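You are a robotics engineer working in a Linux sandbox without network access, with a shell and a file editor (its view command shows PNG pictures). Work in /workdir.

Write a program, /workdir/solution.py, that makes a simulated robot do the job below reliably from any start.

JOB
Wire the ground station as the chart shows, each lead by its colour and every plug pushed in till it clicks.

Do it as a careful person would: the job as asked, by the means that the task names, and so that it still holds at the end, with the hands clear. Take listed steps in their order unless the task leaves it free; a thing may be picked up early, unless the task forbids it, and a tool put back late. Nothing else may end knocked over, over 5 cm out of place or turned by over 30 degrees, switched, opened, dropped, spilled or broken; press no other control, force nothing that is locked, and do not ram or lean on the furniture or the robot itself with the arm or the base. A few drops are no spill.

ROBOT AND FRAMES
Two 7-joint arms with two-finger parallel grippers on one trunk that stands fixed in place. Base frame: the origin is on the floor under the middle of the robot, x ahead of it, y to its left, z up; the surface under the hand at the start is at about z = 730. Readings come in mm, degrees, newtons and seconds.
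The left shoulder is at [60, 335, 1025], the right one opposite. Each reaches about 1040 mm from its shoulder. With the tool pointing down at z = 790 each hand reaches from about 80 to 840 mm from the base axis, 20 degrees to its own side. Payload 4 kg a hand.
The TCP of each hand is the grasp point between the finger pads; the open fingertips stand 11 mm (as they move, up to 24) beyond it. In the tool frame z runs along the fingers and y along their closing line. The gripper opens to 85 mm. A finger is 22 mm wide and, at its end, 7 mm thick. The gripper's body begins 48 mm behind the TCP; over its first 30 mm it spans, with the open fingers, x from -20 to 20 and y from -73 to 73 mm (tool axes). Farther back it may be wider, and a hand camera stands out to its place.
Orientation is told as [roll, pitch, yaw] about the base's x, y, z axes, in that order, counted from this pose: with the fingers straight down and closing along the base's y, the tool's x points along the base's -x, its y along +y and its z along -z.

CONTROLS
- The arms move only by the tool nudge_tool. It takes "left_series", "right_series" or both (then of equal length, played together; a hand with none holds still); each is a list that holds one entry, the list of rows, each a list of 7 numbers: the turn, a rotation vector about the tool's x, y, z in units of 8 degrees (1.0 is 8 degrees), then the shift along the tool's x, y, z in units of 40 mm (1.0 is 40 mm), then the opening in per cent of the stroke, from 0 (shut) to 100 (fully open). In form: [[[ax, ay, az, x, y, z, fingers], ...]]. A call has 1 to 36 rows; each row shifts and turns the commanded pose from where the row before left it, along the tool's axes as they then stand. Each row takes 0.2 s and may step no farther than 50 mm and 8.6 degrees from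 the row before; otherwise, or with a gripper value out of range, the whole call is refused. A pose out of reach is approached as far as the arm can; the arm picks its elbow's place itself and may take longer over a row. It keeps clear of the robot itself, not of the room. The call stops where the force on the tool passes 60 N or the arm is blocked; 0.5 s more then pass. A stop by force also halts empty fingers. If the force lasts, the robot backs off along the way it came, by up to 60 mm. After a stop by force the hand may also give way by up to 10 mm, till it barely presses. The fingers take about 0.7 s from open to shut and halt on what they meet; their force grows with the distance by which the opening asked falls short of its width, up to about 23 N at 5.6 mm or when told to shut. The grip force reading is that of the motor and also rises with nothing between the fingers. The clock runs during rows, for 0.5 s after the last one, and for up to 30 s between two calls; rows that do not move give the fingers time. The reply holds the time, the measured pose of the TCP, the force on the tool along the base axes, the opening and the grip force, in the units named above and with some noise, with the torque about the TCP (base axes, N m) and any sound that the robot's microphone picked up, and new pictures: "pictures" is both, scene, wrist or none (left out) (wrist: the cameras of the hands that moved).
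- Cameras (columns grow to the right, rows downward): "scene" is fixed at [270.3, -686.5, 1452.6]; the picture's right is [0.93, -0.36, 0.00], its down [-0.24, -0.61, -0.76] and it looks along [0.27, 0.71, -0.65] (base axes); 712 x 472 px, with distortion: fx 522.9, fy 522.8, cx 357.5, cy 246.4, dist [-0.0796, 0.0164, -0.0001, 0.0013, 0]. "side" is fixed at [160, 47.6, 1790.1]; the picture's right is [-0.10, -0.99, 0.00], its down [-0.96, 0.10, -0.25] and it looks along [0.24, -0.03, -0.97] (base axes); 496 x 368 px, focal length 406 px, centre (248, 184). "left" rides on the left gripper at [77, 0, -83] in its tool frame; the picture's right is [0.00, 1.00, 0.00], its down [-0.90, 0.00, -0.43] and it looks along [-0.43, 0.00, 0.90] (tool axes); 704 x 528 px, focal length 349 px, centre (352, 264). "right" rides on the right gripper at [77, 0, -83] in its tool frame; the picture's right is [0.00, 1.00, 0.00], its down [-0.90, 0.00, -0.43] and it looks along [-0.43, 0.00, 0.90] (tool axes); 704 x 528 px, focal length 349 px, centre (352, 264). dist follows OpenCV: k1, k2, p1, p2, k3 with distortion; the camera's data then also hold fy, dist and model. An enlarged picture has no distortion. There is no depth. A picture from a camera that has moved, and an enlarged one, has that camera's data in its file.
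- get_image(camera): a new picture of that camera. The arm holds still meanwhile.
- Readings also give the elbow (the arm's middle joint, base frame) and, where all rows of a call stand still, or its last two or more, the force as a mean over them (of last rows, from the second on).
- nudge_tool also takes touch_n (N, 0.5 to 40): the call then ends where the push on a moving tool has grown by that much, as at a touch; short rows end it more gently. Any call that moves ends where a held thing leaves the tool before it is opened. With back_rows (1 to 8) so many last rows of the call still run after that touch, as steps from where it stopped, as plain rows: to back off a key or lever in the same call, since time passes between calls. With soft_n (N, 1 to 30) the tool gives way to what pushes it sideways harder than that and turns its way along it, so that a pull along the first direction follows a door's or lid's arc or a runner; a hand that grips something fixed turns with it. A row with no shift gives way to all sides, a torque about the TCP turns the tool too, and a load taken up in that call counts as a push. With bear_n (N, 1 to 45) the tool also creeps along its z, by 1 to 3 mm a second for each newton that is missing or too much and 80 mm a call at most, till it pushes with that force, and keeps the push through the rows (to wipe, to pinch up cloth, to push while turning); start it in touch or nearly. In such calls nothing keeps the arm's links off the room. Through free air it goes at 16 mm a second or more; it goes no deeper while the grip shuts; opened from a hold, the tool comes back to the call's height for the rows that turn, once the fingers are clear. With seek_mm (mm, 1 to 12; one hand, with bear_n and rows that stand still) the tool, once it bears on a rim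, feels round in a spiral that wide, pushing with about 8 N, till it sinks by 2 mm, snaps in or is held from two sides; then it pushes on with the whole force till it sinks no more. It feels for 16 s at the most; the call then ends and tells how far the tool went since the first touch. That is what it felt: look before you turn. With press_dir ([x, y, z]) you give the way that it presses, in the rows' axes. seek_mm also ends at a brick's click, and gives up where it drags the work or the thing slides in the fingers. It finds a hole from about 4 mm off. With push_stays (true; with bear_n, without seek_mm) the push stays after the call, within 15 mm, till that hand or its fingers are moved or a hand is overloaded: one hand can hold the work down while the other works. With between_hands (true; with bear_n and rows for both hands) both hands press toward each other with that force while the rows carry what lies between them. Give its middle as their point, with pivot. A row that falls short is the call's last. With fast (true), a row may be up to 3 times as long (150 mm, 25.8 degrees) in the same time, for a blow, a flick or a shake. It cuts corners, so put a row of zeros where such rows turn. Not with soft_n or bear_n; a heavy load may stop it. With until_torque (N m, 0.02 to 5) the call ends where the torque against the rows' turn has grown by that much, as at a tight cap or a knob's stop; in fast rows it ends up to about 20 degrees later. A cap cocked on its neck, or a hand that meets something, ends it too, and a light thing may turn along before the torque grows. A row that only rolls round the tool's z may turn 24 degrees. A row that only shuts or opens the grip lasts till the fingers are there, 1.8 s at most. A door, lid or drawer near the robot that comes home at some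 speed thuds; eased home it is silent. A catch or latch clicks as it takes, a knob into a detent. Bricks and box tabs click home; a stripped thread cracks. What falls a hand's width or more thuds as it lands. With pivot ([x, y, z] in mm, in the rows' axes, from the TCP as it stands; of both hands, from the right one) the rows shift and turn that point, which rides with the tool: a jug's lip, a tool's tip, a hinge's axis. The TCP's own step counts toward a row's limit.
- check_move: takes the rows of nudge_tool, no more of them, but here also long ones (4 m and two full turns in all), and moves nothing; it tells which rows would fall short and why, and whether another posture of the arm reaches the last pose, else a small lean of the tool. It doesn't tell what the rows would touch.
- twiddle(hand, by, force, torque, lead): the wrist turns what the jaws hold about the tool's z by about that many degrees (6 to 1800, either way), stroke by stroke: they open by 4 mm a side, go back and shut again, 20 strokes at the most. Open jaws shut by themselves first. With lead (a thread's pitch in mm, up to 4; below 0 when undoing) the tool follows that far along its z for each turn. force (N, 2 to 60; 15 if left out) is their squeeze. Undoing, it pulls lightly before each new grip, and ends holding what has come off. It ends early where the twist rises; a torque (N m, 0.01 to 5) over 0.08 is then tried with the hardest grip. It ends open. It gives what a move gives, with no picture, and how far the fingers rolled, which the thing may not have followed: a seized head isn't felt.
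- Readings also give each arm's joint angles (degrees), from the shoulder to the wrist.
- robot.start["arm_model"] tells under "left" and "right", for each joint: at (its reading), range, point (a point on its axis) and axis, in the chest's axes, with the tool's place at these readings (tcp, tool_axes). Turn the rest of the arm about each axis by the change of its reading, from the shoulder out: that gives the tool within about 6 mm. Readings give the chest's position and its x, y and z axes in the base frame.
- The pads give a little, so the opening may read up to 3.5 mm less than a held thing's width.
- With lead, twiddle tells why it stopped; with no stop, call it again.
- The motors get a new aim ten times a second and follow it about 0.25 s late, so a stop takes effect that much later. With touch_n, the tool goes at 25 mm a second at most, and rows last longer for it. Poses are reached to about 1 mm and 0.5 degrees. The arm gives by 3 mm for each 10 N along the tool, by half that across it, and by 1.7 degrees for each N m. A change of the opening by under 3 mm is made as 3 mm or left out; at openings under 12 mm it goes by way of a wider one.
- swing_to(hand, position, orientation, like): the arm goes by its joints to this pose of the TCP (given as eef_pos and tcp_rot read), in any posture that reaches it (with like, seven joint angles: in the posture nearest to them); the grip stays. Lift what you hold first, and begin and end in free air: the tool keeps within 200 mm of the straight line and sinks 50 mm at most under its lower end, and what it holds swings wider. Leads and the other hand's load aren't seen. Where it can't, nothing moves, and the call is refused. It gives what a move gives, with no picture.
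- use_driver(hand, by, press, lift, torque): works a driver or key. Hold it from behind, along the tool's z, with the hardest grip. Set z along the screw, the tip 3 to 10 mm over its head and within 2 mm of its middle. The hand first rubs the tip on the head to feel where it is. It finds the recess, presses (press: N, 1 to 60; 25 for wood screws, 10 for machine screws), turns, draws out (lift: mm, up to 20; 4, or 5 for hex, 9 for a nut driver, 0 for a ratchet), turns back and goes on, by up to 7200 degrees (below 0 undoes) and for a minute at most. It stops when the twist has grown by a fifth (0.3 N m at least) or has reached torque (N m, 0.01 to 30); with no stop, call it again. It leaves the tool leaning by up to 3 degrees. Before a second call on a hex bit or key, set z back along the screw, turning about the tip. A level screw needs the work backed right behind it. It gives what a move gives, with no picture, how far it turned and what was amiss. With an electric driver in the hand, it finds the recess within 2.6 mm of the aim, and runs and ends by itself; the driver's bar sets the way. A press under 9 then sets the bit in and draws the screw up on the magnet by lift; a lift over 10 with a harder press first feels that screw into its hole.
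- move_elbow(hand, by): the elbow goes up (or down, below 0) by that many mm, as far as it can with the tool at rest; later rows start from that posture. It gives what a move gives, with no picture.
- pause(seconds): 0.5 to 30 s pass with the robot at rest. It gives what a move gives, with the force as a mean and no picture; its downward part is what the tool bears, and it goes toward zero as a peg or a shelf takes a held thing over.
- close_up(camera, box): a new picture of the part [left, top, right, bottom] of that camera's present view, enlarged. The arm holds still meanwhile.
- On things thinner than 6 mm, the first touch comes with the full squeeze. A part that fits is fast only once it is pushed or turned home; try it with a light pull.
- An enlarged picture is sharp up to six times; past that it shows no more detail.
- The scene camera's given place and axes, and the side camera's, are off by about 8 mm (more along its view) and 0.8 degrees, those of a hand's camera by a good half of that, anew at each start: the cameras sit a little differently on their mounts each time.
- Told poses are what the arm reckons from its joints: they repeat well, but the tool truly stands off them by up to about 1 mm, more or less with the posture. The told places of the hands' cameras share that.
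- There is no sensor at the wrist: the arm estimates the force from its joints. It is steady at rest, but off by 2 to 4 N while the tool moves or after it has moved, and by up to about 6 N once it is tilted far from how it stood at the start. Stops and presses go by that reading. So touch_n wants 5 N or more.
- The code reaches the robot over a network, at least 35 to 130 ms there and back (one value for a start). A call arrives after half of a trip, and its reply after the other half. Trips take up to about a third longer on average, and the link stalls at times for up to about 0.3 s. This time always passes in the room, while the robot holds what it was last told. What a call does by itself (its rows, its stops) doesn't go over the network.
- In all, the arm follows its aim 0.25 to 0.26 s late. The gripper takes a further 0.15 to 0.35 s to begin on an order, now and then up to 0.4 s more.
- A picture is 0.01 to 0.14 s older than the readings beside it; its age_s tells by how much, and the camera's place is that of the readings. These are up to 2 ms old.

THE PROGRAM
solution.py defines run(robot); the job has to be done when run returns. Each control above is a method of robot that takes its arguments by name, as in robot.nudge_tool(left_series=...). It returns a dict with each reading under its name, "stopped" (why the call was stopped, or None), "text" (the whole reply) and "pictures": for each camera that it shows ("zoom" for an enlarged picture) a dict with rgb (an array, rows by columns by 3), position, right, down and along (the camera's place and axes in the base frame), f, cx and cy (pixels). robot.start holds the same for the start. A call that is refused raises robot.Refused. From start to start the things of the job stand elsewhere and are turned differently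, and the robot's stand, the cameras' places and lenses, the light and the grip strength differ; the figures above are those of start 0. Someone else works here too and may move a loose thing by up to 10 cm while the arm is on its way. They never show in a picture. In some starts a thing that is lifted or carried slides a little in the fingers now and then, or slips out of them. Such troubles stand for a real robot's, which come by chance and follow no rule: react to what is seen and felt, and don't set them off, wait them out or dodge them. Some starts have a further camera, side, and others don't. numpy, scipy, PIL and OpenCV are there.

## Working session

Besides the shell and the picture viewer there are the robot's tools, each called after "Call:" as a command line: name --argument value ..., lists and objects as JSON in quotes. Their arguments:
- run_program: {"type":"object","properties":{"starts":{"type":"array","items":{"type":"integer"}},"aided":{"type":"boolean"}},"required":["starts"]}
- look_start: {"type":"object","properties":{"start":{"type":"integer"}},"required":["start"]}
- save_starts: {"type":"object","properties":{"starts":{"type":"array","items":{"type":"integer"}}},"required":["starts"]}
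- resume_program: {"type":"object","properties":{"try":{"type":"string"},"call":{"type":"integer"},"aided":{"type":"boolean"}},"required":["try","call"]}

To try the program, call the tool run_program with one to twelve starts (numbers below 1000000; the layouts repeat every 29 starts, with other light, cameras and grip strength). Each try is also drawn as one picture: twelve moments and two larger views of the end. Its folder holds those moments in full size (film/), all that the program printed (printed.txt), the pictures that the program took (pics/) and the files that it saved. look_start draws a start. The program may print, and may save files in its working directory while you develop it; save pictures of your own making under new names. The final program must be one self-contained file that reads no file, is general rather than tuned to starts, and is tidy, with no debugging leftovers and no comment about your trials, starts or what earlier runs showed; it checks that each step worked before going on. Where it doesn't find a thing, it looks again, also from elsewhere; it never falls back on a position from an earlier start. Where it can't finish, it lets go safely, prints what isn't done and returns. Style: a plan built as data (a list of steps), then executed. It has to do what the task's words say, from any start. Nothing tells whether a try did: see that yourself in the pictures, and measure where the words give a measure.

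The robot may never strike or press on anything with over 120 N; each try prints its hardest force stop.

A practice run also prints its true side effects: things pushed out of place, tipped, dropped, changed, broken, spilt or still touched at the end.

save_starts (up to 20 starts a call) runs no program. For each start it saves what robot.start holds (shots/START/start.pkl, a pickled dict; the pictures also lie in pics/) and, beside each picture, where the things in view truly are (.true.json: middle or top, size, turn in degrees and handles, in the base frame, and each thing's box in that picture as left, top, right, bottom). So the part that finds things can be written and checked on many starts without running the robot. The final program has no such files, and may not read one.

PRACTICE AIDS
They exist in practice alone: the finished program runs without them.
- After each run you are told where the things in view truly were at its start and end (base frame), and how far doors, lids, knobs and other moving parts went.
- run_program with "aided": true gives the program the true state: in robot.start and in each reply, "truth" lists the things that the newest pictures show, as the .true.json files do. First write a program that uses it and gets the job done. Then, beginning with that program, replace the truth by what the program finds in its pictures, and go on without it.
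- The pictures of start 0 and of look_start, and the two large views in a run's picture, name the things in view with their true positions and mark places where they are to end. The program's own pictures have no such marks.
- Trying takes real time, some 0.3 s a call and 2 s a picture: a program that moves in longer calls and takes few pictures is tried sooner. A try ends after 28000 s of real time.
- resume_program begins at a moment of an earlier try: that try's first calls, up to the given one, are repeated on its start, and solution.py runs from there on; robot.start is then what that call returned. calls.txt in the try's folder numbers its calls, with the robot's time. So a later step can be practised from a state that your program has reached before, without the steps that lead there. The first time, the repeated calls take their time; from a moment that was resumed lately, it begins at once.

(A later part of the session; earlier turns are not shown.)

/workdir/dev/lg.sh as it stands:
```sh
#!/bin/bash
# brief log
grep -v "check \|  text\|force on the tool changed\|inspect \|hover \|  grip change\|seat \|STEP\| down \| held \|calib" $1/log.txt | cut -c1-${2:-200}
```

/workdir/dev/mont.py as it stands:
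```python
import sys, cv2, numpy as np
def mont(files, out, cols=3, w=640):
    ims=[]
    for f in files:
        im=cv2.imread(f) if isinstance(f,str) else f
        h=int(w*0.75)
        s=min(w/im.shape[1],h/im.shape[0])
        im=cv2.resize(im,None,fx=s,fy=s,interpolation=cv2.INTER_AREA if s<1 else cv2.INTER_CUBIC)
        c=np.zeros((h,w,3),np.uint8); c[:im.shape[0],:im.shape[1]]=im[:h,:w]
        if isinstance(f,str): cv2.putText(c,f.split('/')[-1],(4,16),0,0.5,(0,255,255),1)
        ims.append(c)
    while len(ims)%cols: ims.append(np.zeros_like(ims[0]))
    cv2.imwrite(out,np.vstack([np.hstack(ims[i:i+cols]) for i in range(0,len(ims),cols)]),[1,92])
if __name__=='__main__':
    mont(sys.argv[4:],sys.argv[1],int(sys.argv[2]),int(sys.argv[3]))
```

View /workdir/runs/048_start10024/film.png

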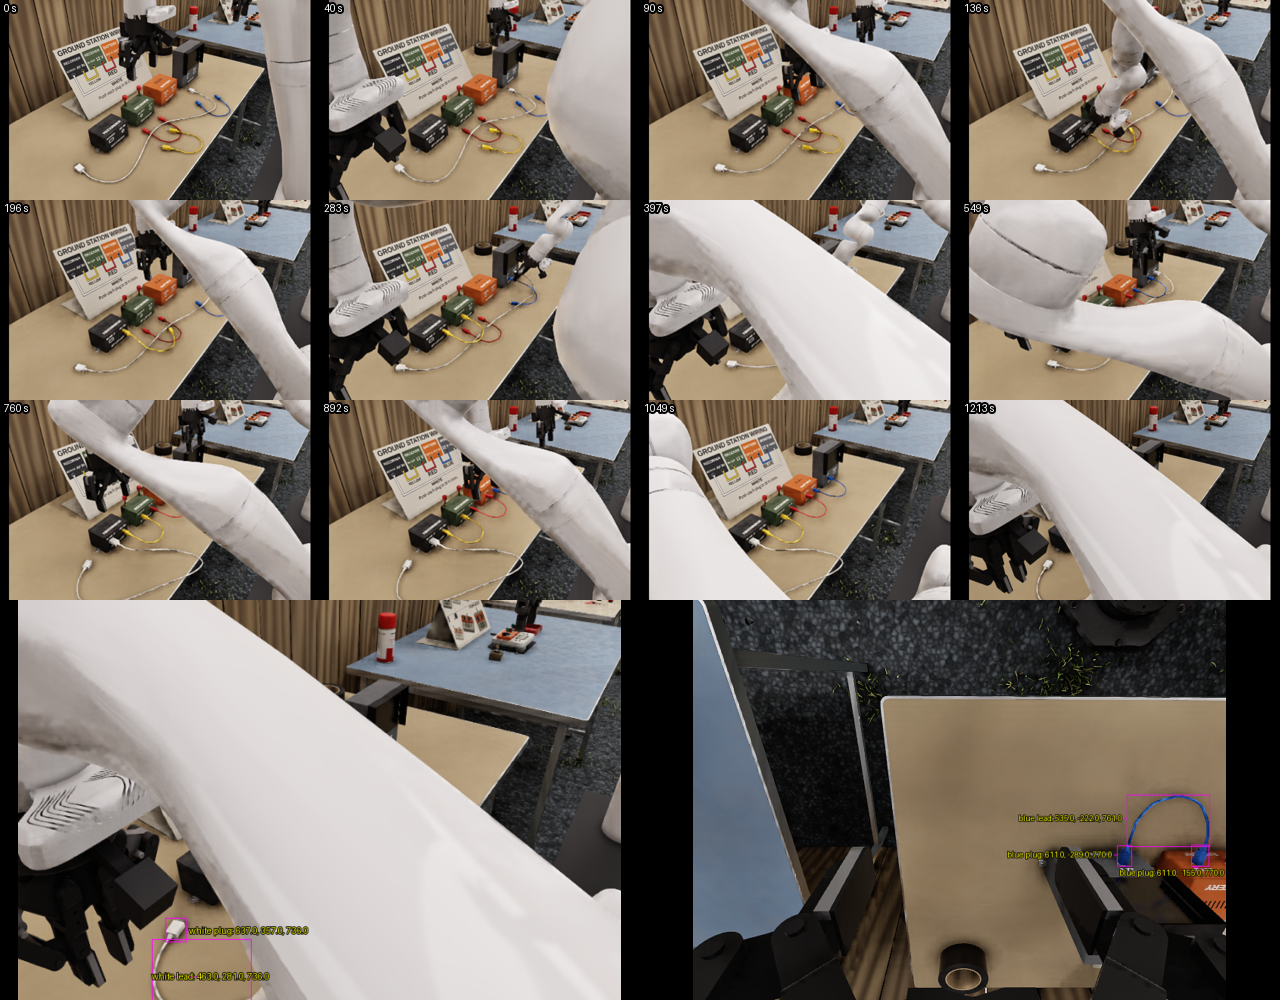

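```bash
cd /workdir; ls runs/048_start10024/pics/*.png | sed 's/.*\///; s/.png//' | sort -n | tr '\n' ' '; echo; awk '$4!="nudge_tool"{printf "%s:%s:%s ", $1,int($2),substr($4,1,3)}' runs/048_start10024/calls.txt
```

```text
000_left 000_right 000_scene 000_side 002_left 003_right 005_left 006_right 009_left 010_right 012_left 013_right 015_left 016_right 019_left 020_right 022_left 023_right 026_left 027_right 030_left 031_right 033_left 034_right 037_left 038_right 041_zoom 047_zoom 052_zoom 064_zoom 067_left 068_right 070_left 071_right 074_left 075_right 077_left 078_right 081_left 082_right 085_zoom 090_zoom 095_zoom 110_zoom 126_zoom 128_left 129_right 131_left 132_right 135_left 136_right 138_left 139_right 141_left 142_right 145_zoom 149_zoom 154_zoom 166_zoom 169_left 170_right 172_left 173_right 175_left 176_right 178_left 179_right 182_left 183_right 185_zoom 189_zoom 194_zoom 206_zoom 208_left 209_right 211_left 212_right 214_left 215_right 217_left 218_right 221_left 222_right 238_left 239_right 241_left 242_right 244_left 245_right 247_left 248_right 250_left 251_right 254_zoom 258_zoom 262_zoom 272_zoom 274_left 275_right 278_left 279_right 281_left 282_right 284_left 285_right 287_left 288_right 290_zoom 295_zoom 299_zoom 310_zoom 312_left 313_right 315_left 316_right 318_left 319_right 321_left 322_right 325_left 326_right 328_zoom 332_zoom 336_zoom 347_zoom 349_left 350_right 352_left 353_right 355_left 356_right 359_left 360_right 362_left 363_right 379_left 380_right 382_left 383_right 398_left 399_right 401_left 402_right 404_zoom 418_left 419_right 421_left 422_right 425_zoom 430_zoom 435_zoom 445_zoom 447_zoom 449_zoom 451_zoom 453_zoom 455_zoom 457_zoom 459_zoom 461_zoom 464_left 465_right 467_left 468_right 470_left 471_right 473_left 474_right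 476_left 477_right 497_left 498_right 500_left 501_right 503_left 504_right 506_left 507_right 509_left 510_right 530_left 531_right 533_left 534_right 537_left 538_right 540_left 541_right 543_left 544_right 564_zoom 566_zoom 568_zoom 570_zoom 572_zoom 574_zoom 576_zoom 578_left 579_right 581_left 582_right 584_left 585_right 587_left 588_right 590_left 591_right 611_left 612_right 614_left 615_right 617_left 618_right 620_left 621_right 623_left 624_right 644_left 645_right 647_left 648_right 650_left 651_right 653_left 654_right 656_left 657_right 677_left 678_right 680_left 681_right 683_left 684_right 686_left 687_right 689_left 690_right 
2:2:get 3:2:get 5:4:get 6:4:get 8:7:get 9:7:get 11:9:get 12:9:get 14:11:get 15:11:get 17:13:get 18:13:get 20:17:get 21:17:get 23:20:get 24:20:get 26:25:get 27:26:get 29:28:get 30:28:get 32:32:get 33:32:get 35:40:clo 37:42:che 40:46:clo 44:60:clo 54:79:clo 56:82:get 57:82:get 59:84:get 60:84:get 62:90:get 63:90:get 65:92:get 66:92:get 68:96:get 69:96:get 71:102:clo 72:104:che 75:108:clo 79:121:clo 91:146:clo 92:146:che 104:172:clo 106:175:get 107:175:get 109:177:get 110:177:get 112:182:get 113:183:get 115:185:get 116:185:get 118:189:get 119:189:get 121:196:clo 122:197:che 125:201:clo 129:214:clo 140:236:clo 142:239:get 143:239:get 145:241:get 146:242:get 148:246:get 149:246:get 151:249:get 152:249:get 154:252:get 155:252:get 157:259:clo 158:261:che 161:265:clo 165:280:clo 175:301:clo 177:304:get 178:304:get 180:306:get 181:306:get 183:311:get 184:311:get 186:313:get 187:313:get 189:317:get 190:317:get 192:323:che 204:354:get 205:354:get 207:357:get 208:357:get 210:363:get 211:363:get 213:365:get 214:365:get 216:369:get 217:369:get 219:377:clo 220:379:che 223:383:clo 227:394:clo 236:415:clo 238:417:get 239:418:get 241:420:get 242:420:get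 244:424:get 245:424:get 247:426:get 248:426:get 250:430:get 251:430:get 253:436:clo 254:439:che 257:442:clo 261:456:clo 271:476:clo 273:479:get 274:479:get 276:482:get 277:482:get 279:486:get 280:486:get 282:488:get 283:488:get 285:493:get 286:493:get 288:497:clo 289:500:che 292:504:clo 296:517:clo 306:537:clo 308:540:get 309:540:get 311:542:get 312:542:get 314:545:get 315:545:get 317:548:get 318:548:get 320:552:get 321:552:get 323:560:che 324:560:che 336:595:get 337:596:get 339:598:get 340:598:get 342:604:che 354:631:get 355:631:get 357:634:get 358:634:get 360:639:clo 361:641:che 373:674:get 374:674:get 376:677:get 377:677:get 379:682:clo 381:689:che 384:695:clo 388:722:clo 398:742:clo 400:743:clo 402:745:clo 404:746:clo 406:750:clo 408:752:clo 410:754:clo 412:755:clo 414:757:clo 416:760:get 417:760:get 419:763:get 420:763:get 422:766:get 423:766:get 425:769:get 426:769:get 428:773:get 429:773:get 431:777:che 440:802:che 448:823:get 449:823:get 451:825:get 452:825:get 454:828:get 455:829:get 457:831:get 458:831:get 460:835:get 461:835:get 463:839:che 472:865:che 480:885:get 481:885:get 483:888:get 484:888:get 486:892:get 487:892:get 489:895:get 490:895:get 492:899:get 493:899:get 495:904:che 504:930:che 512:949:clo 514:951:clo 516:952:clo 518:954:clo 520:958:clo 522:959:clo 524:962:clo 526:965:get 527:965:get 529:967:get 530:967:get 532:970:get 533:970:get 535:972:get 536:973:get 538:976:get 539:976:get 541:981:che 550:1006:che 558:1027:get 559:1027:get 561:1029:get 562:1030:get 564:1032:get 565:1033:get 567:1036:get 568:1036:get 570:1039:get 571:1039:get 573:1044:che 582:1070:che 590:1090:get 591:1090:get 593:1092:get 594:1092:get 596:1096:get 597:1096:get 599:1099:get 600:1099:get 602:1102:get 603:1102:get 605:1107:che 614:1132:che 622:1153:get 623:1153:get 625:1155:get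 626:1155:get 628:1158:get 629:1159:get 631:1162:get 632:1162:get 634:1165:get 635:1165:get 637:1170:che 646:1194:che 
```

```bash
cd /workdir; P=runs/048_start10024/pics; python3 dev/mont.py /tmp/m1.png 4 400 $P/026_left.png $P/027_right.png $P/208_left.png $P/209_right.png $P/238_left.png $P/239_right.png $P/349_left.png $P/350_right.png $P/379_left.png $P/380_right.png $P/398_left.png $P/399_right.png $P/418_left.png $P/419_right.png $P/464_left.png $P/465_right.png; dev/lg.sh runs/046_start8023 250 | grep  "ends\|move\|pulled"
```

```text
[ 33    33] ends [('y', ' AV IN', 17, {}), ('y', 'AV OUT', 18, {}), ('r', 'r 12 V', 418, {'y': 187, 'w': 38}), ('r', ' OUT A', 226, {'y': 127, 'w': 47}), ('b', ' OUT B', 29, {'w': 85}), ('b', 'r 12 V', 28, {'w': 234}), ('w', 'SCREEN', 250, {}), ('w',
[ 36    42] move right lean -30.00 yaw -6.36 cost 6.35 open 34 None
[ 68   100] ends [('y', ' AV IN', 8, {}), ('y', 'AV OUT', 9, {}), ('r', 'r 12 V', 231, {'y': 190, 'w': 68}), ('r', ' OUT A', 236, {'y': 123, 'w': 64}), ('b', ' OUT B', 216, {'w': 38}), ('b', 'r 12 V', 19, {'w': 279}), ('w', 'SCREEN', 250, {})] -> rec
[ 71   107] move left lean -25.00 yaw 15.27 cost -1.25 open 26 None
[104   166] ends [('y', 'AV OUT', 1, {}), ('r', 'r 12 V', 237, {'y': 133, 'w': 67}), ('r', ' OUT A', 230, {'y': 180, 'w': 63}), ('b', ' OUT B', 216, {'w': 38}), ('b', 'r 12 V', 19, {'w': 281}), ('w', 'SCREEN', 250, {})] -> receiver AV OUT
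[107   173] move left lean -25.00 yaw -39.66 cost -1.25 open 26 None
[140   230] ends [('r', 'r 12 V', 130, {'y': 87, 'w': 66}), ('r', ' OUT A', 128, {'y': 224, 'w': 62}), ('b', ' OUT B', 216, {'w': 38}), ('b', 'r 12 V', 19, {'w': 281}), ('w', 'SCREEN', 250, {})] -> monitor 12 V
[143   238] move right lean -30.00 yaw -28.43 cost 6.35 open 26 None
[175   297] ends [('r', 'r 12 V', 130, {'y': 87, 'w': 67}), ('r', ' OUT A', 128, {'y': 224, 'w': 57}), ('b', ' OUT B', 208, {'w': 44}), ('w', 'SCREEN', 250, {'b': 240})] -> battery OUT A
[177   303] move left lean 0.00 yaw -78.49 cost 28.57 open 22 [-84.3 -70.7   0. ]
[185   320] pulled 3.10 [-84.5 -70.9   0.7]
[202   348] ends [('r', 'r 12 V', 217, {'w': 41}), ('r', ' OUT A', 215, {'w': 40}), ('b', ' OUT B', 12, {'w': 78}), ('w', 'SCREEN', 250, {'b': 195})] -> battery OUT B
[205   356] move right lean -25.00 yaw 36.43 cost -1.25 open 26 None
[228   398] ends [('r', 'r 12 V', 217, {'w': 38}), ('r', ' OUT A', 19, {'w': 271}), ('w', 'SCREEN', -3, {})] -> recorder SCREEN
[231   404] move left lean -40.00 yaw 27.00 cost 14.35 open 34 None
[254   449] ends [('r', 'r 12 V', 101, {'w': 40}), ('r', ' OUT A', -1, {'w': 268})] -> battery OUT A
[257   455] move right lean -25.00 yaw 17.23 cost -1.25 open 26 None
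[280   500] ends [('r', 'r 12 V', 92, {'w': 41})] -> receiver 12 V
[282   507] move right lean 0.00 yaw 72.50 cost 18.21 open 22 [-13.  -73.9   0. ]
[290   523] pulled 3.10 [-13.6 -74.    0.6]
[298   540] ends [('r', 'r 12 V', -8, {})] -> receiver 12 V
[301   543] move left lean -25.00 yaw 66.17 cost 0.22 open 26 None
[327   590] move right lean -25.00 yaw 0.00 cost -1.25 open 26 None
```

View /tmp/m1.png

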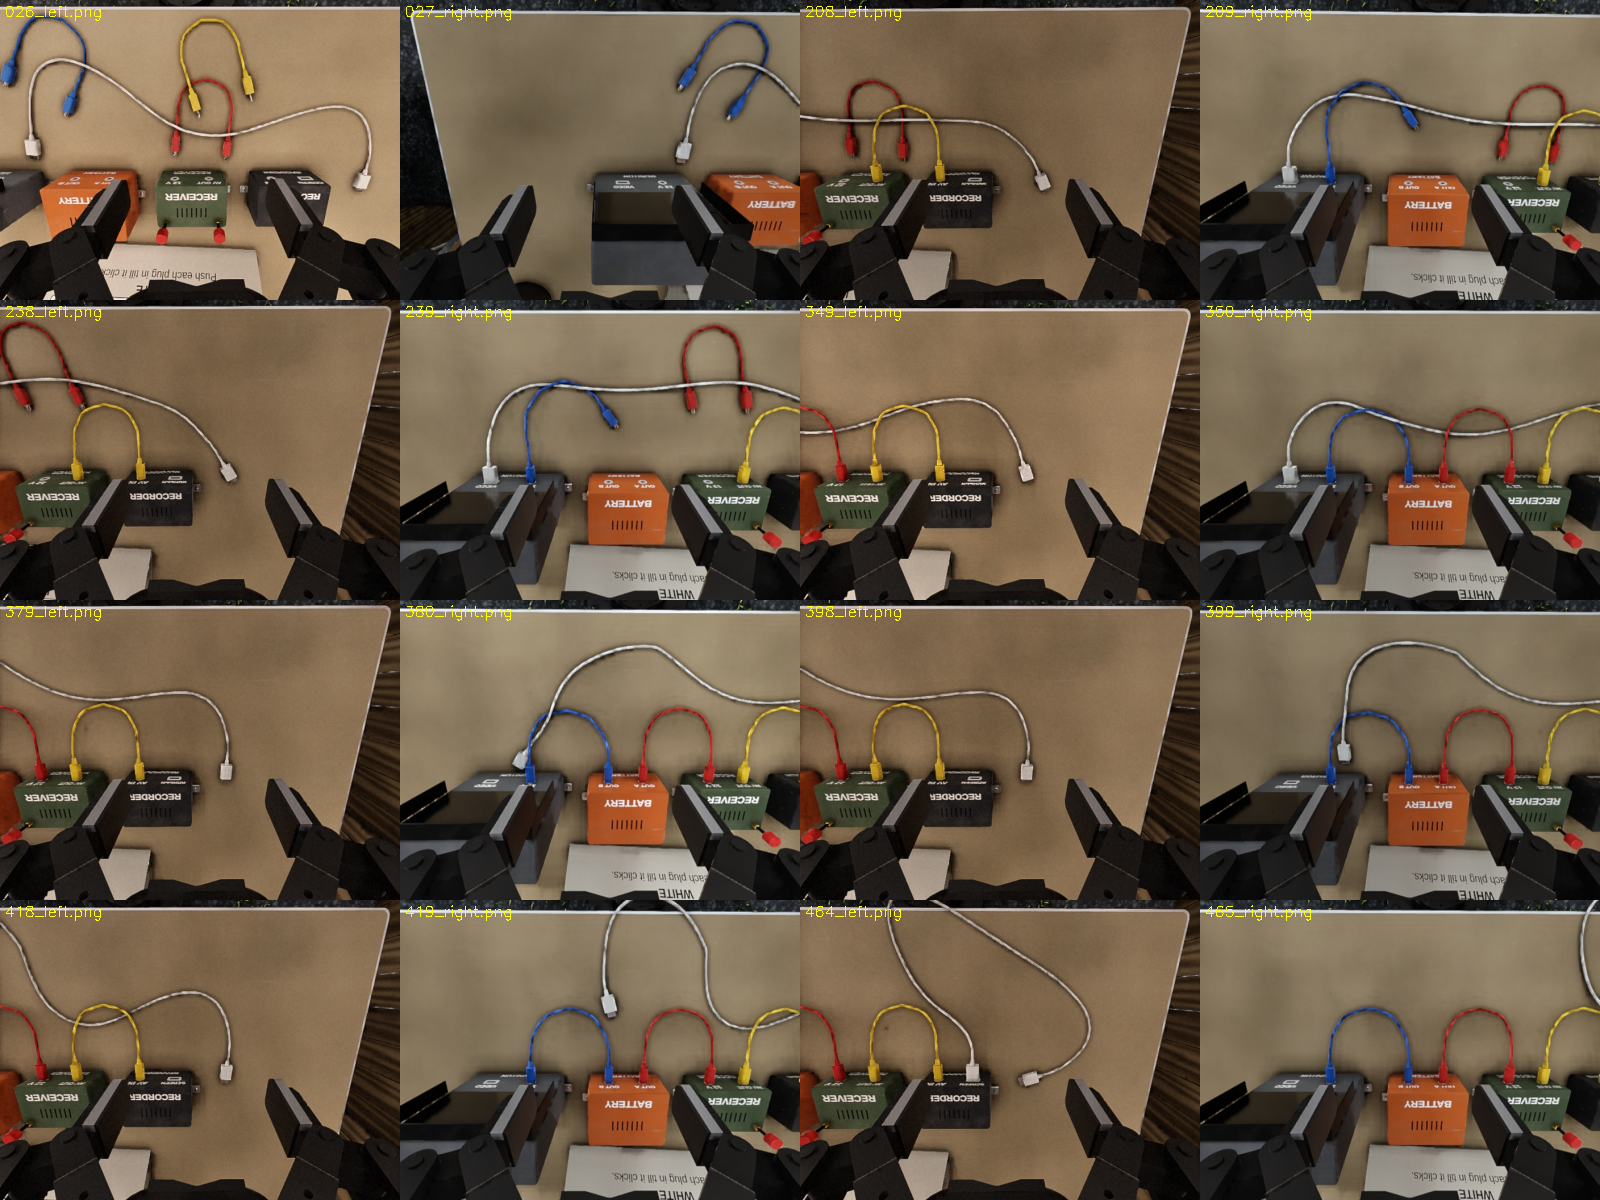

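```bash
cd /workdir && wc -l src/*.py && cat src/a_head.py && cat src/b_vision.py
```

```text
  149 src/a_head.py
  441 src/b_vision.py
  276 src/c_robot.py
  364 src/d_plan.py
  424 src/e_job.py
   89 src/z_debug.py
 1743 total
"""Wire the ground station as its chart shows.

The hand cameras find the row of sockets and are calibrated on it. The plan, a list of steps, then takes
each plug from the table, measures it in the fingers against its socket and pushes it in till it clicks.

Poses are 4 x 4 matrices, lengths mm, angles degrees. Work is planned in the station frame: its origin is
on the table below the leftmost socket, x points into the units' fronts, y to the left and z up. A plug's
frame lies in the middle of its body, with x toward the pin.
"""
import itertools
from collections import Counter, namedtuple
from contextlib import contextmanager
from functools import lru_cache

import cv2
import numpy as np
from numpy.linalg import inv, norm
from scipy import ndimage
from scipy.optimize import least_squares
from scipy.spatial.transform import Rotation

# ---------------------------------------------------------------- the job and its parts

CHART = {
    "yellow": ("recorder AV IN", "receiver AV OUT"),
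    "red": ("receiver 12 V", "battery OUT A"),
    "blue": ("battery OUT B", "monitor 12 V"),
    "white": ("recorder SCREEN", "monitor VIDEO"),
}

Socket = namedtuple("Socket", "y shape")
SOCKETS = {
    "recorder SCREEN": Socket(0, "slot"),
    "recorder AV IN": Socket(-60, "round"),
    "receiver AV OUT": Socket(-170, "round"),
    "receiver 12 V": Socket(-230, "round"),
    "battery OUT A": Socket(-345, "round"),
    "battery OUT B": Socket(-405, "round"),
    "monitor 12 V": Socket(-540, "round"),
    "monitor VIDEO": Socket(-610, "slot"),
}
ROW_MIDDLE = -305.0
SOCKET_Z = 40.0
TABLE_Z = 730.0

# The grey rim round a socket and the hole in it, each as half width, half height and corner radius.
RIMS = {"round": ((7.75, 7.75, 7.75), (2.8, 2.8, 2.8)), "slot": ((12.0, 7.1, 2.0), (8.0, 3.0, 0.5))}

# The units as boxes: lowest and highest corner.
UNITS = [
    ((0, -88, 0), (76, 28, 70)),          # recorder
    ((0, -258, 0), (76, -142, 70)),       # receiver
    ((50, -255, 70), (76, -145, 125)),    # its aerials
    ((0, -438, 0), (96, -312, 80)),       # battery
    ((0, -659, 0), (50, -491, 186)),      # monitor
    ((-20, -659, 72), (0, -491, 186)),    # its hood
]

# Each lead with the width and height of its plugs' bodies and the lengths of their pins and of its cord.
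Lead = namedtuple("Lead", "colour width height pin cord")
LEADS = {lead.colour: lead for lead in (
    Lead("yellow", 13, 13, 14, 240),
    Lead("red", 13, 13, 10, 240),
    Lead("blue", 13, 13, 10, 255),
    Lead("white", 21, 12, 9, 800),
)}
BODY = 14.0      # from a plug's middle to either end of its body
TAIL = 24.0      # from its middle to the end of the strain relief


class Trouble(Exception):
    """A step did not work out."""


# ---------------------------------------------------------------- geometry

def pose(position=(0, 0, 0), roll=0.0, pitch=0.0, yaw=0.0):
    matrix = np.eye(4)
    matrix[:3, :3] = Rotation.from_euler("xyz", [roll, pitch, yaw], degrees=True).as_matrix()
    matrix[:3, 3] = position
    return matrix


def twist(values):
    """The small displacement given as a shift and three angles."""
    return pose(values[:3], *values[3:])


def shifted(matrix, shift):
    return pose(shift) @ matrix


def apply(matrix, points):
    return np.asarray(points, float) @ matrix[:3, :3].T + matrix[:3, 3]


def heading(matrix):
    return float(np.degrees(np.arctan2(matrix[1, 0], matrix[0, 0])))


def wrapped(angle):
    return (angle + 180.0) % 360.0 - 180.0


def turn_between(first, second):
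    """The rotation vector from one pose to another, in the first one's axes."""
    return Rotation.from_matrix(first[:3, :3].T @ second[:3, :3]).as_rotvec(degrees=True)


def between(first, second, count):
    """So many even steps from one pose to another, the first pose left out."""
    turn = turn_between(first, second)
    steps = []
    for part in np.arange(1, count + 1) / count:
        step = np.eye(4)
        step[:3, :3] = first[:3, :3] @ Rotation.from_rotvec(turn * part, degrees=True).as_matrix()
        step[:3, 3] = first[:3, 3] + part * (second[:3, 3] - first[:3, 3])
        steps.append(step)
    return steps


def sampled(way, step, turn):
    """The poses along a way, at most so many mm and degrees apart, its first pose left out."""
    poses = []
    for first, second in zip(way, way[1:]):
        count = max(norm(second[:3, 3] - first[:3, 3]) / step, norm(turn_between(first, second)) / turn, 1)
        poses += between(first, second, int(np.ceil(count)))
    return poses


def lattice(xs, ys, zs):
    return np.stack(np.meshgrid(xs, ys, zs, indexing="ij"), -1).astype(float)


def box_distance(points, low, high):
    """Signed distance of points from a box."""
    beyond = np.maximum(np.subtract(low, points), np.subtract(points, high))
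    return norm(np.maximum(beyond, 0), axis=-1) + np.minimum(beyond.max(-1), 0)


def socket_point(name):
    return np.array([0.0, SOCKETS[name].y, SOCKET_Z])


def plug_before(point, gap):
    """A plug in line with the socket at this point, its body so far from the unit's front."""
    return pose(np.subtract(point, (BODY + gap, 0, 0)))


# ---------------------------------------------------------------- pictures

class View:
    """A picture with its camera's pose (x right, y down, z along the view)."""

    def __init__(self, picture, side, frame, mount):
        self.rgb = np.asarray(picture["rgb"])
        self.side = side
        self.focal = float(picture["f"])
        self.centre = np.array([picture["cx"], picture["cy"]]) - 0.5
        axes = np.array([picture["right"], picture["down"], picture["along"]]).T
        self.told = pose(picture["position"])
        self.told[:3, :3] = Rotation.from_matrix(axes).as_matrix()
        self.place(frame, mount)

    def place(self, frame, mount):
        self.pose = inv(frame) @ self.told @ mount
        self.eye = self.pose[:3, 3]

    def project(self, points):
        seen = (np.asarray(points, float) - self.eye) @ self.pose[:3, :3]
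        return seen[..., :2] / np.maximum(seen[..., 2:], 1e-3) * self.focal + self.centre

    def scale(self, point):
        """Pixels per mm at a point."""
        return self.focal / max((point - self.eye) @ self.pose[:3, 2], 1.0)

    def hit(self, pixel, axis, level):
        """Where a pixel's ray meets the plane on which one coordinate has this level."""
        ray = self.pose[:3, :3] @ np.append((pixel - self.centre) / self.focal, 1.0)
        return self.eye + ray * (level - self.eye[axis]) / ray[axis]

    def shows(self, pixels, margin=0):
        size = np.array(self.rgb.shape[1::-1])
        return np.all((pixels >= margin) & (pixels < size - 1 - margin), axis=-1)

    def sample(self, image, points):
        return lookup(image, self.project(points))

    def greyness(self):
        return self.rgb.min(2).astype(np.float32)


def lookup(image, pixels):
    pixels = np.clip(pixels, -1e4, 1e4).astype(np.float32)
    return cv2.remap(image, pixels[..., 0], pixels[..., 1], cv2.INTER_LINEAR)


def table_colour(view, usable):
    """The colour of the table before the units, or None if a picture shows too little of it."""
    pixels = view.project(lattice(np.arange(-180, -15, 4), np.arange(-720, 110, 4), [0])[:, :, 0])
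    shown = lookup(usable, pixels) > 0.99
    return np.median(lookup(view.rgb, pixels)[shown], 0) + 6.0 if shown.sum() > 400 else None


def exposure(view, table):
    """How much brighter than in its known colour the table shows in a picture."""
    red, green, blue = np.log((view.rgb[::3, ::3].reshape(-1, 3) + 6.0) / table).T
    alike = (np.hypot(red - green, blue - green) < 0.16) & (green > -1.1)
    return np.exp(np.median(green[alike])) if alike.mean() > 0.05 else 1.0


def colour_maps(view, table):
    """How much each pixel looks like each lead, like the table and red or orange, from 0 to 1."""
    relative = np.log((cv2.GaussianBlur(view.rgb.astype(np.float32), (0, 0), 0.7) + 6) / np.float32(table))
    red, light, blue = relative[..., 0] - relative[..., 1], relative[..., 1], relative[..., 2] - relative[..., 1]
    cool = blue - red

    def ramp(values, none, full):
        return np.clip((values - none) / (full - none), 0, 1).astype(np.float32)

    return {
        "yellow": ramp(blue, -0.15, -0.7) * ramp(red, 0.5, 0.3) * ramp(red, -0.35, -0.2),
        "red": ramp(red, 0.2, 0.9) * ramp(blue + 0.1 * red, -0.3, -0.1),
        "blue": ramp(cool, 0.55, 1.15),
        "white": ramp(cool, 0.04, 0.18) * ramp(light + blue, -0.15, 0.25) * ramp(cool, 0.8, 0.55),
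        "table": ramp(np.hypot(red, blue), 0.2, 0.1) * ramp(light + blue, 0.45, 0.3) * ramp(light, -1.2, -0.9),
        "reddish": ramp(red, 0.2, 0.7),
    }


def find_edges(image, pixels, normals, reach, blur):
    """How far along each normal the image falls most steeply, and by how much it falls there."""
    steps = np.arange(-reach - 2 * blur, reach + 2 * blur + 0.25, 0.5)
    profiles = lookup(image, pixels[:, None] + steps[None, :, None] * normals[:, None])
    fall = -ndimage.gaussian_filter1d(profiles, 2 * blur, axis=1, order=1, mode="nearest") * 5 * blur
    best = np.argmax(fall * np.exp(-0.5 * (steps / reach) ** 2), axis=1).clip(1, len(steps) - 2)
    before, peak, after = (fall[np.arange(len(best)), best + k] for k in (-1, 0, 1))
    offset = (0.5 * (before - after) / np.minimum(before - 2 * peak + after, -1e-6)).clip(-1, 1)
    return steps[best] + 0.5 * offset, peak


# ---------------------------------------------------------------- sockets

def rounded_distance(ys, zs, shape):
    """Signed distance from a rectangle with round corners."""
    width, height, radius = shape
    dy, dz = abs(ys) - width + radius, abs(zs) - height + radius
    return np.hypot(np.maximum(dy, 0), np.maximum(dz, 0)) + np.minimum(np.maximum(dy, dz), 0) - radius


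def rim_template(shape, pitch):
    rim, hole = RIMS[shape]
    ys, zs = (np.arange(-int((half + 3) / pitch), int((half + 3) / pitch) + 1) * pitch for half in rim[:2])
    ys, zs = np.meshgrid(ys, zs, indexing="ij")
    inside = np.minimum(-rounded_distance(ys, zs, rim), rounded_distance(ys, zs, hole))
    return np.clip(0.5 + inside / 2, 0, 1).astype(np.float32)


def rim_likeness(view, grey, shape, x, ys, zs):
    """How well a socket's rim fits at each place of an upright plane."""
    template = rim_template(shape, ys[1] - ys[0])
    patch = view.sample(grey, lattice([x], ys, zs)[0])
    likeness = cv2.matchTemplate(patch, template, cv2.TM_CCOEFF_NORMED)
    return np.pad(likeness, [(size // 2, size // 2) for size in template.shape])


def socket_candidates(view):
    """Everything in a picture that looks like a socket, as (shape, point at the sockets' height)."""
    grey = view.greyness()
    xs = view.eye[0] + np.arange(60, 520, 6.0)
    ys = view.eye[1] + np.arange(-420, 420, 0.8)
    zs = SOCKET_Z + np.arange(-16, 16, 0.8)
    found = []
    for shape in RIMS:
        likeness = np.array([rim_likeness(view, grey, shape, x, ys, zs) for x in xs])
        best = likeness.max(2)
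        for i, j in zip(*np.nonzero((best == ndimage.maximum_filter(best, (13, 25))) & (best > 0.78))):
            pixel = view.project([xs[i], ys[j], zs[likeness[i, j].argmax()]])
            found.append((shape, view.hit(pixel, 2, SOCKET_Z)))
    return found


def match_row(candidates):
    """The pose of the row of sockets that explains most candidates, and how many sockets it explains."""
    best, best_score, best_count = None, 0.0, 0
    points = np.array([point for _, point in candidates]).reshape(-1, 3)
    model = np.array([socket_point(name) for name in SOCKETS])
    unlike = np.array([[shape != socket.shape for shape, _ in candidates] for socket in SOCKETS.values()])
    for i, j in itertools.permutations(range(len(points)), 2):
        span = points[i] - points[j]
        yaw = np.degrees(np.arctan2(-span[0], span[1]))
        for a, b in itertools.combinations(range(len(model)), 2):
            if abs(yaw) > 30 or unlike[a, i] or unlike[b, j] or abs(norm(span) - model[a, 1] + model[b, 1]) > 20:
                continue
            row = pose((points[i] + points[j]) / 2, yaw=yaw) @ pose(-(model[a] + model[b]) / 2)
            misses = (norm(apply(row, model)[:, None] - points, axis=2) + 1e3 * unlike).min(1)
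            score = np.maximum(1 - (misses / 25) ** 2, 0).sum()
            if score > best_score:
                best, best_score, best_count = row, score, int((misses < 20).sum())
    return best, best_count


def trace_rim(view, shape, point, reach=1.5):
    """The middle of the socket's rim near a point of the units' front, or None if too little of it shows."""
    width, height, radius = RIMS[shape][0]
    angles = np.radians(np.arange(0, 360, 7.5))
    rays = np.stack([0 * angles, np.cos(angles), np.sin(angles)], 1)
    radii = np.arange(5, 15, 0.02)
    distance = rounded_distance(rays[:, 1:2] * radii, rays[:, 2:3] * radii, (width, height, radius))
    rim = rays * radii[abs(distance).argmin(1)][:, None]
    along = np.roll(rim, -1, 0) - np.roll(rim, 1, 0)
    outward = np.cross(along, [1, 0, 0]) / norm(along, axis=1, keepdims=True)
    grey = view.greyness()
    point = np.array(point, float)
    for reach in (reach, 1.0, 0.8):
        pixels = view.project(point + rim)
        normals = view.project(point + rim + outward) - pixels
        stretch = norm(normals, axis=1)
        offsets, falls = find_edges(grey, pixels, normals / stretch[:, None], max(reach * stretch.mean(), 1.5),
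                                    max(0.15 * stretch.mean(), 0.7))
        offsets = offsets / stretch
        good = view.shows(pixels, 3) & (falls > max(0.4 * np.percentile(falls, 80), 8))
        if good.mean() < 0.4:
            return None
        fit = least_squares(lambda v: np.append(outward[good, 1:] @ v[:2] + v[2] - offsets[good], v[2]),
                            np.zeros(3), loss="cauchy", f_scale=0.2)
        point[1:] += fit.x[:2]
    return point if (abs(fit.fun[:-1]) < 0.5).sum() > 0.4 * len(rim) else None


def sight_socket(view, name, reach):
    """Where a socket shows within reach of its expected place, as a point of the units' front, or None."""
    shape, point = SOCKETS[name].shape, socket_point(name)
    if not view.shows(view.project(point), 10):
        return None
    ys = point[1] + np.arange(-reach - 16, reach + 16, 0.5)
    zs = point[2] + np.arange(-reach - 12, reach + 12, 0.5)
    likeness = rim_likeness(view, view.greyness(), shape, 0, ys, zs)
    j, k = np.unravel_index(likeness.argmax(), likeness.shape)
    return trace_rim(view, shape, (0, ys[j], zs[k])) if likeness[j, k] > 0.75 else None


def calibrate(views, frame, mounts, reach):
    """Fit the station's frame and both cameras' mounts to the sockets in the views.

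    Returns the frame, the mounts and the number of sightings per camera that agree with them.
    """
    sightings = []
    for view in views:
        view.place(frame, mounts[view.side])
        seen = {name: sight_socket(view, name, reach) for name in SOCKETS}
        seen = {name: point for name, point in seen.items() if point is not None}
        if seen:
            sightings.append((view, np.array([socket_point(name) for name in seen]), view.project(list(seen.values()))))

    def unpack(values):
        return frame @ pose(values[:3], yaw=values[3]), {"left": twist(values[4:10]), "right": twist(values[10:])}

    def misses(values):
        new_frame, new_mounts = unpack(values)
        result = []
        for view, points, pixels in sightings:
            view.place(new_frame, new_mounts[view.side])
            result.append((view.project(points) - pixels) * norm(points - view.eye, axis=1)[:, None] / view.focal)
        return result

    def residuals(values):
        height = (unpack(values)[0][2, 3] - TABLE_Z) / 0.25
        return np.concatenate([miss.ravel() / 0.5 for miss in misses(values)]
                              + [values[4:] / np.tile([4, 4, 6, 0.4, 0.4, 0.4], 2), 0.01 * values[:4], [height]])

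    fit = least_squares(residuals, np.zeros(16), loss="soft_l1")
    counts = dict.fromkeys(mounts, 0)
    for (view, _, _), miss in zip(sightings, misses(fit.x)):
        counts[view.side] += int((norm(miss, axis=1) < 1.5).sum())
    note("calib", np.round(fit.x[4:], 2), counts, len(fit.fun) // 2 - 8, np.concatenate(misses(fit.x)).std())
    return *unpack(fit.x), counts


# ---------------------------------------------------------------- plugs

def plug_solids(lead):
    """Points that span a plug's body, its strain relief and the start of its cord."""
    radius = 1.8
    ball = lattice(*[np.linspace(0, 1, 4)] * 3).reshape(-1, 3)
    ball = ball[ball.max(1) == 1]
    corner = np.array([BODY, lead.width / 2, lead.height / 2]) - radius + radius * ball / norm(ball, axis=1)[:, None]
    body = np.concatenate([corner * signs for signs in itertools.product((-1, 1), repeat=3)])
    angles = np.radians(np.arange(0, 360, 15))

    def circle(x, size):
        return np.stack([x + 0 * angles, size * np.cos(angles), size * np.sin(angles)], 1)

    return (body, np.concatenate([circle(-BODY, 4.2), circle(-TAIL, 2.7)]),
            np.concatenate([circle(2 - TAIL, 2.8), circle(-TAIL - 20, 5)]))


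def hull_of(pixels):
    return cv2.convexHull(np.clip(pixels, -1e4, 1e4).astype(np.float32))


def silhouette(view, solids, plug):
    """Points of the plug, in its own frame, that lie on its outline in a view, and the outward normals."""
    scale = view.scale(plug[:3, 3])
    shown = [view.project(apply(plug, solid)) for solid in solids]
    hulls = [hull_of(pixels) for pixels in shown]
    points, normals = [], []
    for index in (0, 1):
        order = cv2.convexHull(shown[index].astype(np.float32), returnPoints=False)[:, 0]
        order = np.append(order, order[0])
        corners = shown[index][order]
        sides = np.diff(corners, axis=0)
        run = np.append(0, np.cumsum(norm(sides, axis=1)))
        for length in np.arange(0, run[-1], 0.8 * scale):
            k = np.searchsorted(run, length, side="right") - 1
            part = (length - run[k]) / (run[k + 1] - run[k])
            pixel = corners[k] + part * sides[k]
            if all(cv2.pointPolygonTest(hull, tuple(pixel), True) < -0.7 * scale
                   for other, hull in enumerate(hulls) if other != index):
                points.append((1 - part) * solids[index][order[k]] + part * solids[index][order[k + 1]])
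                normals.append(np.array([sides[k, 1], -sides[k, 0]]) / norm(sides[k]))
    return np.array(points).reshape(-1, 3), np.array(normals).reshape(-1, 2)


def fit_plug(sights, lead, guess, spread, reaches):
    """Fit a plug to its outline in one or more sights.

    The spread tells how far the guess may be off along and about the plug's axes. Returns the pose and the
    share of the outline that was found in the worst view.
    """
    solids = plug_solids(lead)
    values = np.zeros(6)
    for reach in reaches:
        plug, edges = guess @ twist(values), []
        for view, maps, _ in sights:
            points, normals = silhouette(view, solids, plug)
            if len(points) < 10:
                return guess, 0.0
            scale = view.scale(plug[:3, 3])
            pixels = view.project(apply(plug, points))
            offsets, falls = find_edges(maps[lead.colour], pixels, normals, max(reach * scale, 1.5),
                                        max(0.2 * scale, 0.8))
            good = view.shows(pixels, 2) & (falls > 0.25)
            edges.append((view, scale, points, normals, pixels + offsets[:, None] * normals, good))

        def misses(values):
            plug = guess @ twist(values)
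            return [(((view.project(apply(plug, points)) - found) * normals).sum(1) / scale)[good]
                    for view, scale, points, normals, found, good in edges]

        def residuals(values):
            width = 0.25 * reach
            softened = [np.sign(miss) * np.sqrt(np.log1p((miss / width) ** 2)) * width / 0.5 for miss in misses(values)]
            return np.concatenate(softened + [values / spread])

        values = least_squares(residuals, values, method="lm").x
    shares = [(abs(miss) < 0.6).sum() / len(edge[2]) for miss, edge in zip(misses(values), edges)]
    note_fit(sights, lead, guess, guess @ twist(values), edges, shares)
    return guess @ twist(values), min(shares)


def plug_pattern(lead, yaw, pitch):
    """Weights whose sum over a colour map seen from above is near 1 on a plug with this heading."""
    steps = np.arange(-40, 40.1, pitch)
    local = apply(pose(yaw=-yaw), lattice(steps, steps, [0])[:, :, 0])
    x, y, half = local[..., 0], abs(local[..., 1]), lead.width / 2
    parts = [
        (0.4, (abs(x) < BODY - 2) & (y < half - 1)),
        (0.35, (abs(x) < BODY - 2) & (y < half - 1) & (y > half - 3.5)),
        (0.25, (x < -BODY - 2) & (x > -34) & (y < 1.8)),
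        (-0.5, (abs(x) < BODY) & (y > half + 4) & (y < half + 8)),
        (-0.35, (x > BODY + 4) & (x < BODY + 16) & (y < half)),
        (-0.3, (x < -BODY - 5) & (x > -30) & (y > 5.5) & (y < half + 4)),
    ]
    return sum(weight * part / part.sum() for weight, part in parts).astype(np.float32)


Sight = namedtuple("Sight", "view maps usable")


def other_leads(maps, colour):
    return np.max([maps[other] for other in LEADS if other != colour], 0)


class Ground:
    """A patch of the table seen from above, as colour maps."""

    def __init__(self, sights, low, high, pitch, level=6.0):
        """Each place is taken from the sights that see it most steeply."""
        self.low, self.pitch = np.array(low, float), pitch
        self.points = lattice(np.arange(low[0], high[0], pitch), np.arange(low[1], high[1], pitch), [level])[:, :, 0]
        pixels = [sight.view.project(self.points) for sight in sights]
        distances = np.array([np.where(lookup(sight.usable, shown) > 0.99,
                                       norm(self.points[..., :2] - sight.view.eye[:2], axis=-1), np.inf)
                              for sight, shown in zip(sights, pixels)])
        chosen = distances < distances.min(0) + 20
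        self.maps = {name: np.max([lookup(sight.maps[name], shown) * where
                                   for sight, shown, where in zip(sights, pixels, chosen)], 0)
                     for name in sights[0].maps}

    def read(self, image, points):
        cells = (np.asarray(points)[..., :2] - self.low) / self.pitch
        return ndimage.map_coordinates(image, np.moveaxis(cells, -1, 0), order=1, mode="nearest")

    def distance_from(self, mask):
        return cv2.distanceTransform((~mask).astype(np.uint8), cv2.DIST_L2, 5) * self.pitch

    def plugs(self, colour, count):
        """The likeliest plugs of a colour, as (score, pose), the best first."""
        lead = LEADS[colour]
        yaws = np.arange(-180, 180, 7.5)
        scores = np.array([cv2.filter2D(self.maps[colour], -1, plug_pattern(lead, yaw, self.pitch),
                                        borderType=cv2.BORDER_CONSTANT) for yaw in yaws])
        best, found = scores.max(0), []
        for _ in range(count):
            at = np.unravel_index(best.argmax(), best.shape)
            plug = pose((*self.points[at][:2], lead.height / 2), yaw=yaws[scores[:, at[0], at[1]].argmax()])
            found.append((float(best[at]), plug))
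            local = apply(inv(plug), self.points)
            best[(abs(local[..., 0] + 3) < 28) & (abs(local[..., 1]) < lead.width - 2)] = 0
        return found


def seat_gap(sight, colour, socket):
    """How far the body of the plug in a socket stands off the unit, or None if no plug shows there."""
    lead, y = LEADS[colour], SOCKETS[socket].y
    half = lead.width / 2 + 4
    ground = Ground([sight], (-55, y - half), (-8, y + half), 0.25, SOCKET_Z - lead.height / 2)
    xs = ground.points[:, 0, 0]
    widths = ndimage.uniform_filter1d(ground.maps[colour].sum(1) * ground.pitch, 3)
    full = np.percentile(widths, 80)
    note("seat", socket, full, np.round(widths[::8], 1))
    if full < 0.7 * lead.width:
        return None
    body = ndimage.binary_opening(widths > full - (lead.width - 8.4) / 2, np.ones(12))
    gap = -xs[body.argmax()] - 2 * BODY
    return float(gap) if body.any() and gap < lead.pin + 2 else None


# ---------------------------------------------------------------- cords

LINK = 4.0               # between the points of a traced cord


def trace_cord(sight, colour, plug):
    """The middle line of a lead, from a plug's front on for as far as it shows (a beam search)."""
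    view, maps, _ = sight
    worth = cv2.GaussianBlur(np.minimum(maps[colour] + 0.5 * other_leads(maps, colour), 1), (0, 0), 0.8) - 0.55
    axis = apply(plug, lattice(np.arange(BODY, -TAIL, -LINK), [0], [0]).reshape(-1, 3))
    paths = np.array([[view.hit(pixel, 2, 4.0) for pixel in view.project(axis)]])
    angles, scores = np.radians([heading(plug) + 180]), np.zeros(1)
    bends = np.radians(np.arange(-24, 25, 4))
    best, best_score = paths[0], 0.0
    while paths.shape[1] * LINK < LEADS[colour].cord + 2 * (BODY + TAIL) and scores[0] > best_score - 3:
        angles = angles[:, None] + bends
        points = paths[:, -1:] + LINK * np.stack([np.cos(angles), np.sin(angles), 0 * angles], -1)
        scores = (scores[:, None] + view.sample(worth, points) - 1.5 * bends ** 2 - (points[..., 0] > 0)).ravel()
        angles, points = angles.ravel(), points.reshape(-1, 3)
        order = np.argsort(-scores)
        cells = np.round(np.column_stack([points[order, :2] / 1.5, angles[order] / 0.12]))
        keep = order[np.sort(np.unique(cells, axis=0, return_index=True)[1])[:150]]
        paths = np.concatenate([paths[keep // len(bends)], points[keep, None]], 1)
        angles, scores = angles[keep], scores[keep]
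        if scores[0] > best_score:
            best, best_score = paths[0], scores[0]
    return best


def covers(sight, colour, cord):
    """The leads that lie over a traced cord, each with how far along the cord it first does."""
    points = ndimage.map_coordinates(cord, np.meshgrid(np.arange(1, len(cord) - 2, 1 / LINK), range(3)), order=1).T
    shown = {name: sight.view.sample(image, points[None])[0] for name, image in sight.maps.items()}
    shown["red"] = shown["reddish"]          # a red cord blurs to orange where it crosses a yellow one
    hidden = {other: (shown[colour] < 0.4) & (shown[other] > 0.5) for other in LEADS if other != colour}
    return {other: LINK + float(where.argmax()) for other, where in hidden.items() if where.sum() > 1}


def dragged(chain, index, shifts):
    """The shapes that a chain takes when one of its points is pulled by each of the shifts and the rest trails."""
    link = norm(chain[1] - chain[0])
    chains = np.repeat(chain[None], len(shifts), 0)
    pairs = [(k + 1, k) for k in reversed(range(index))] + [(k - 1, k) for k in range(index + 1, len(chain))]
    for _ in range(16):
        chains[:, index] += shifts / 16
        for ahead, behind in pairs:
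            span = chains[:, behind] - chains[:, ahead]
            chains[:, behind] = chains[:, ahead] + span * link / np.maximum(norm(span, axis=1, keepdims=True), link)
    return chains
```

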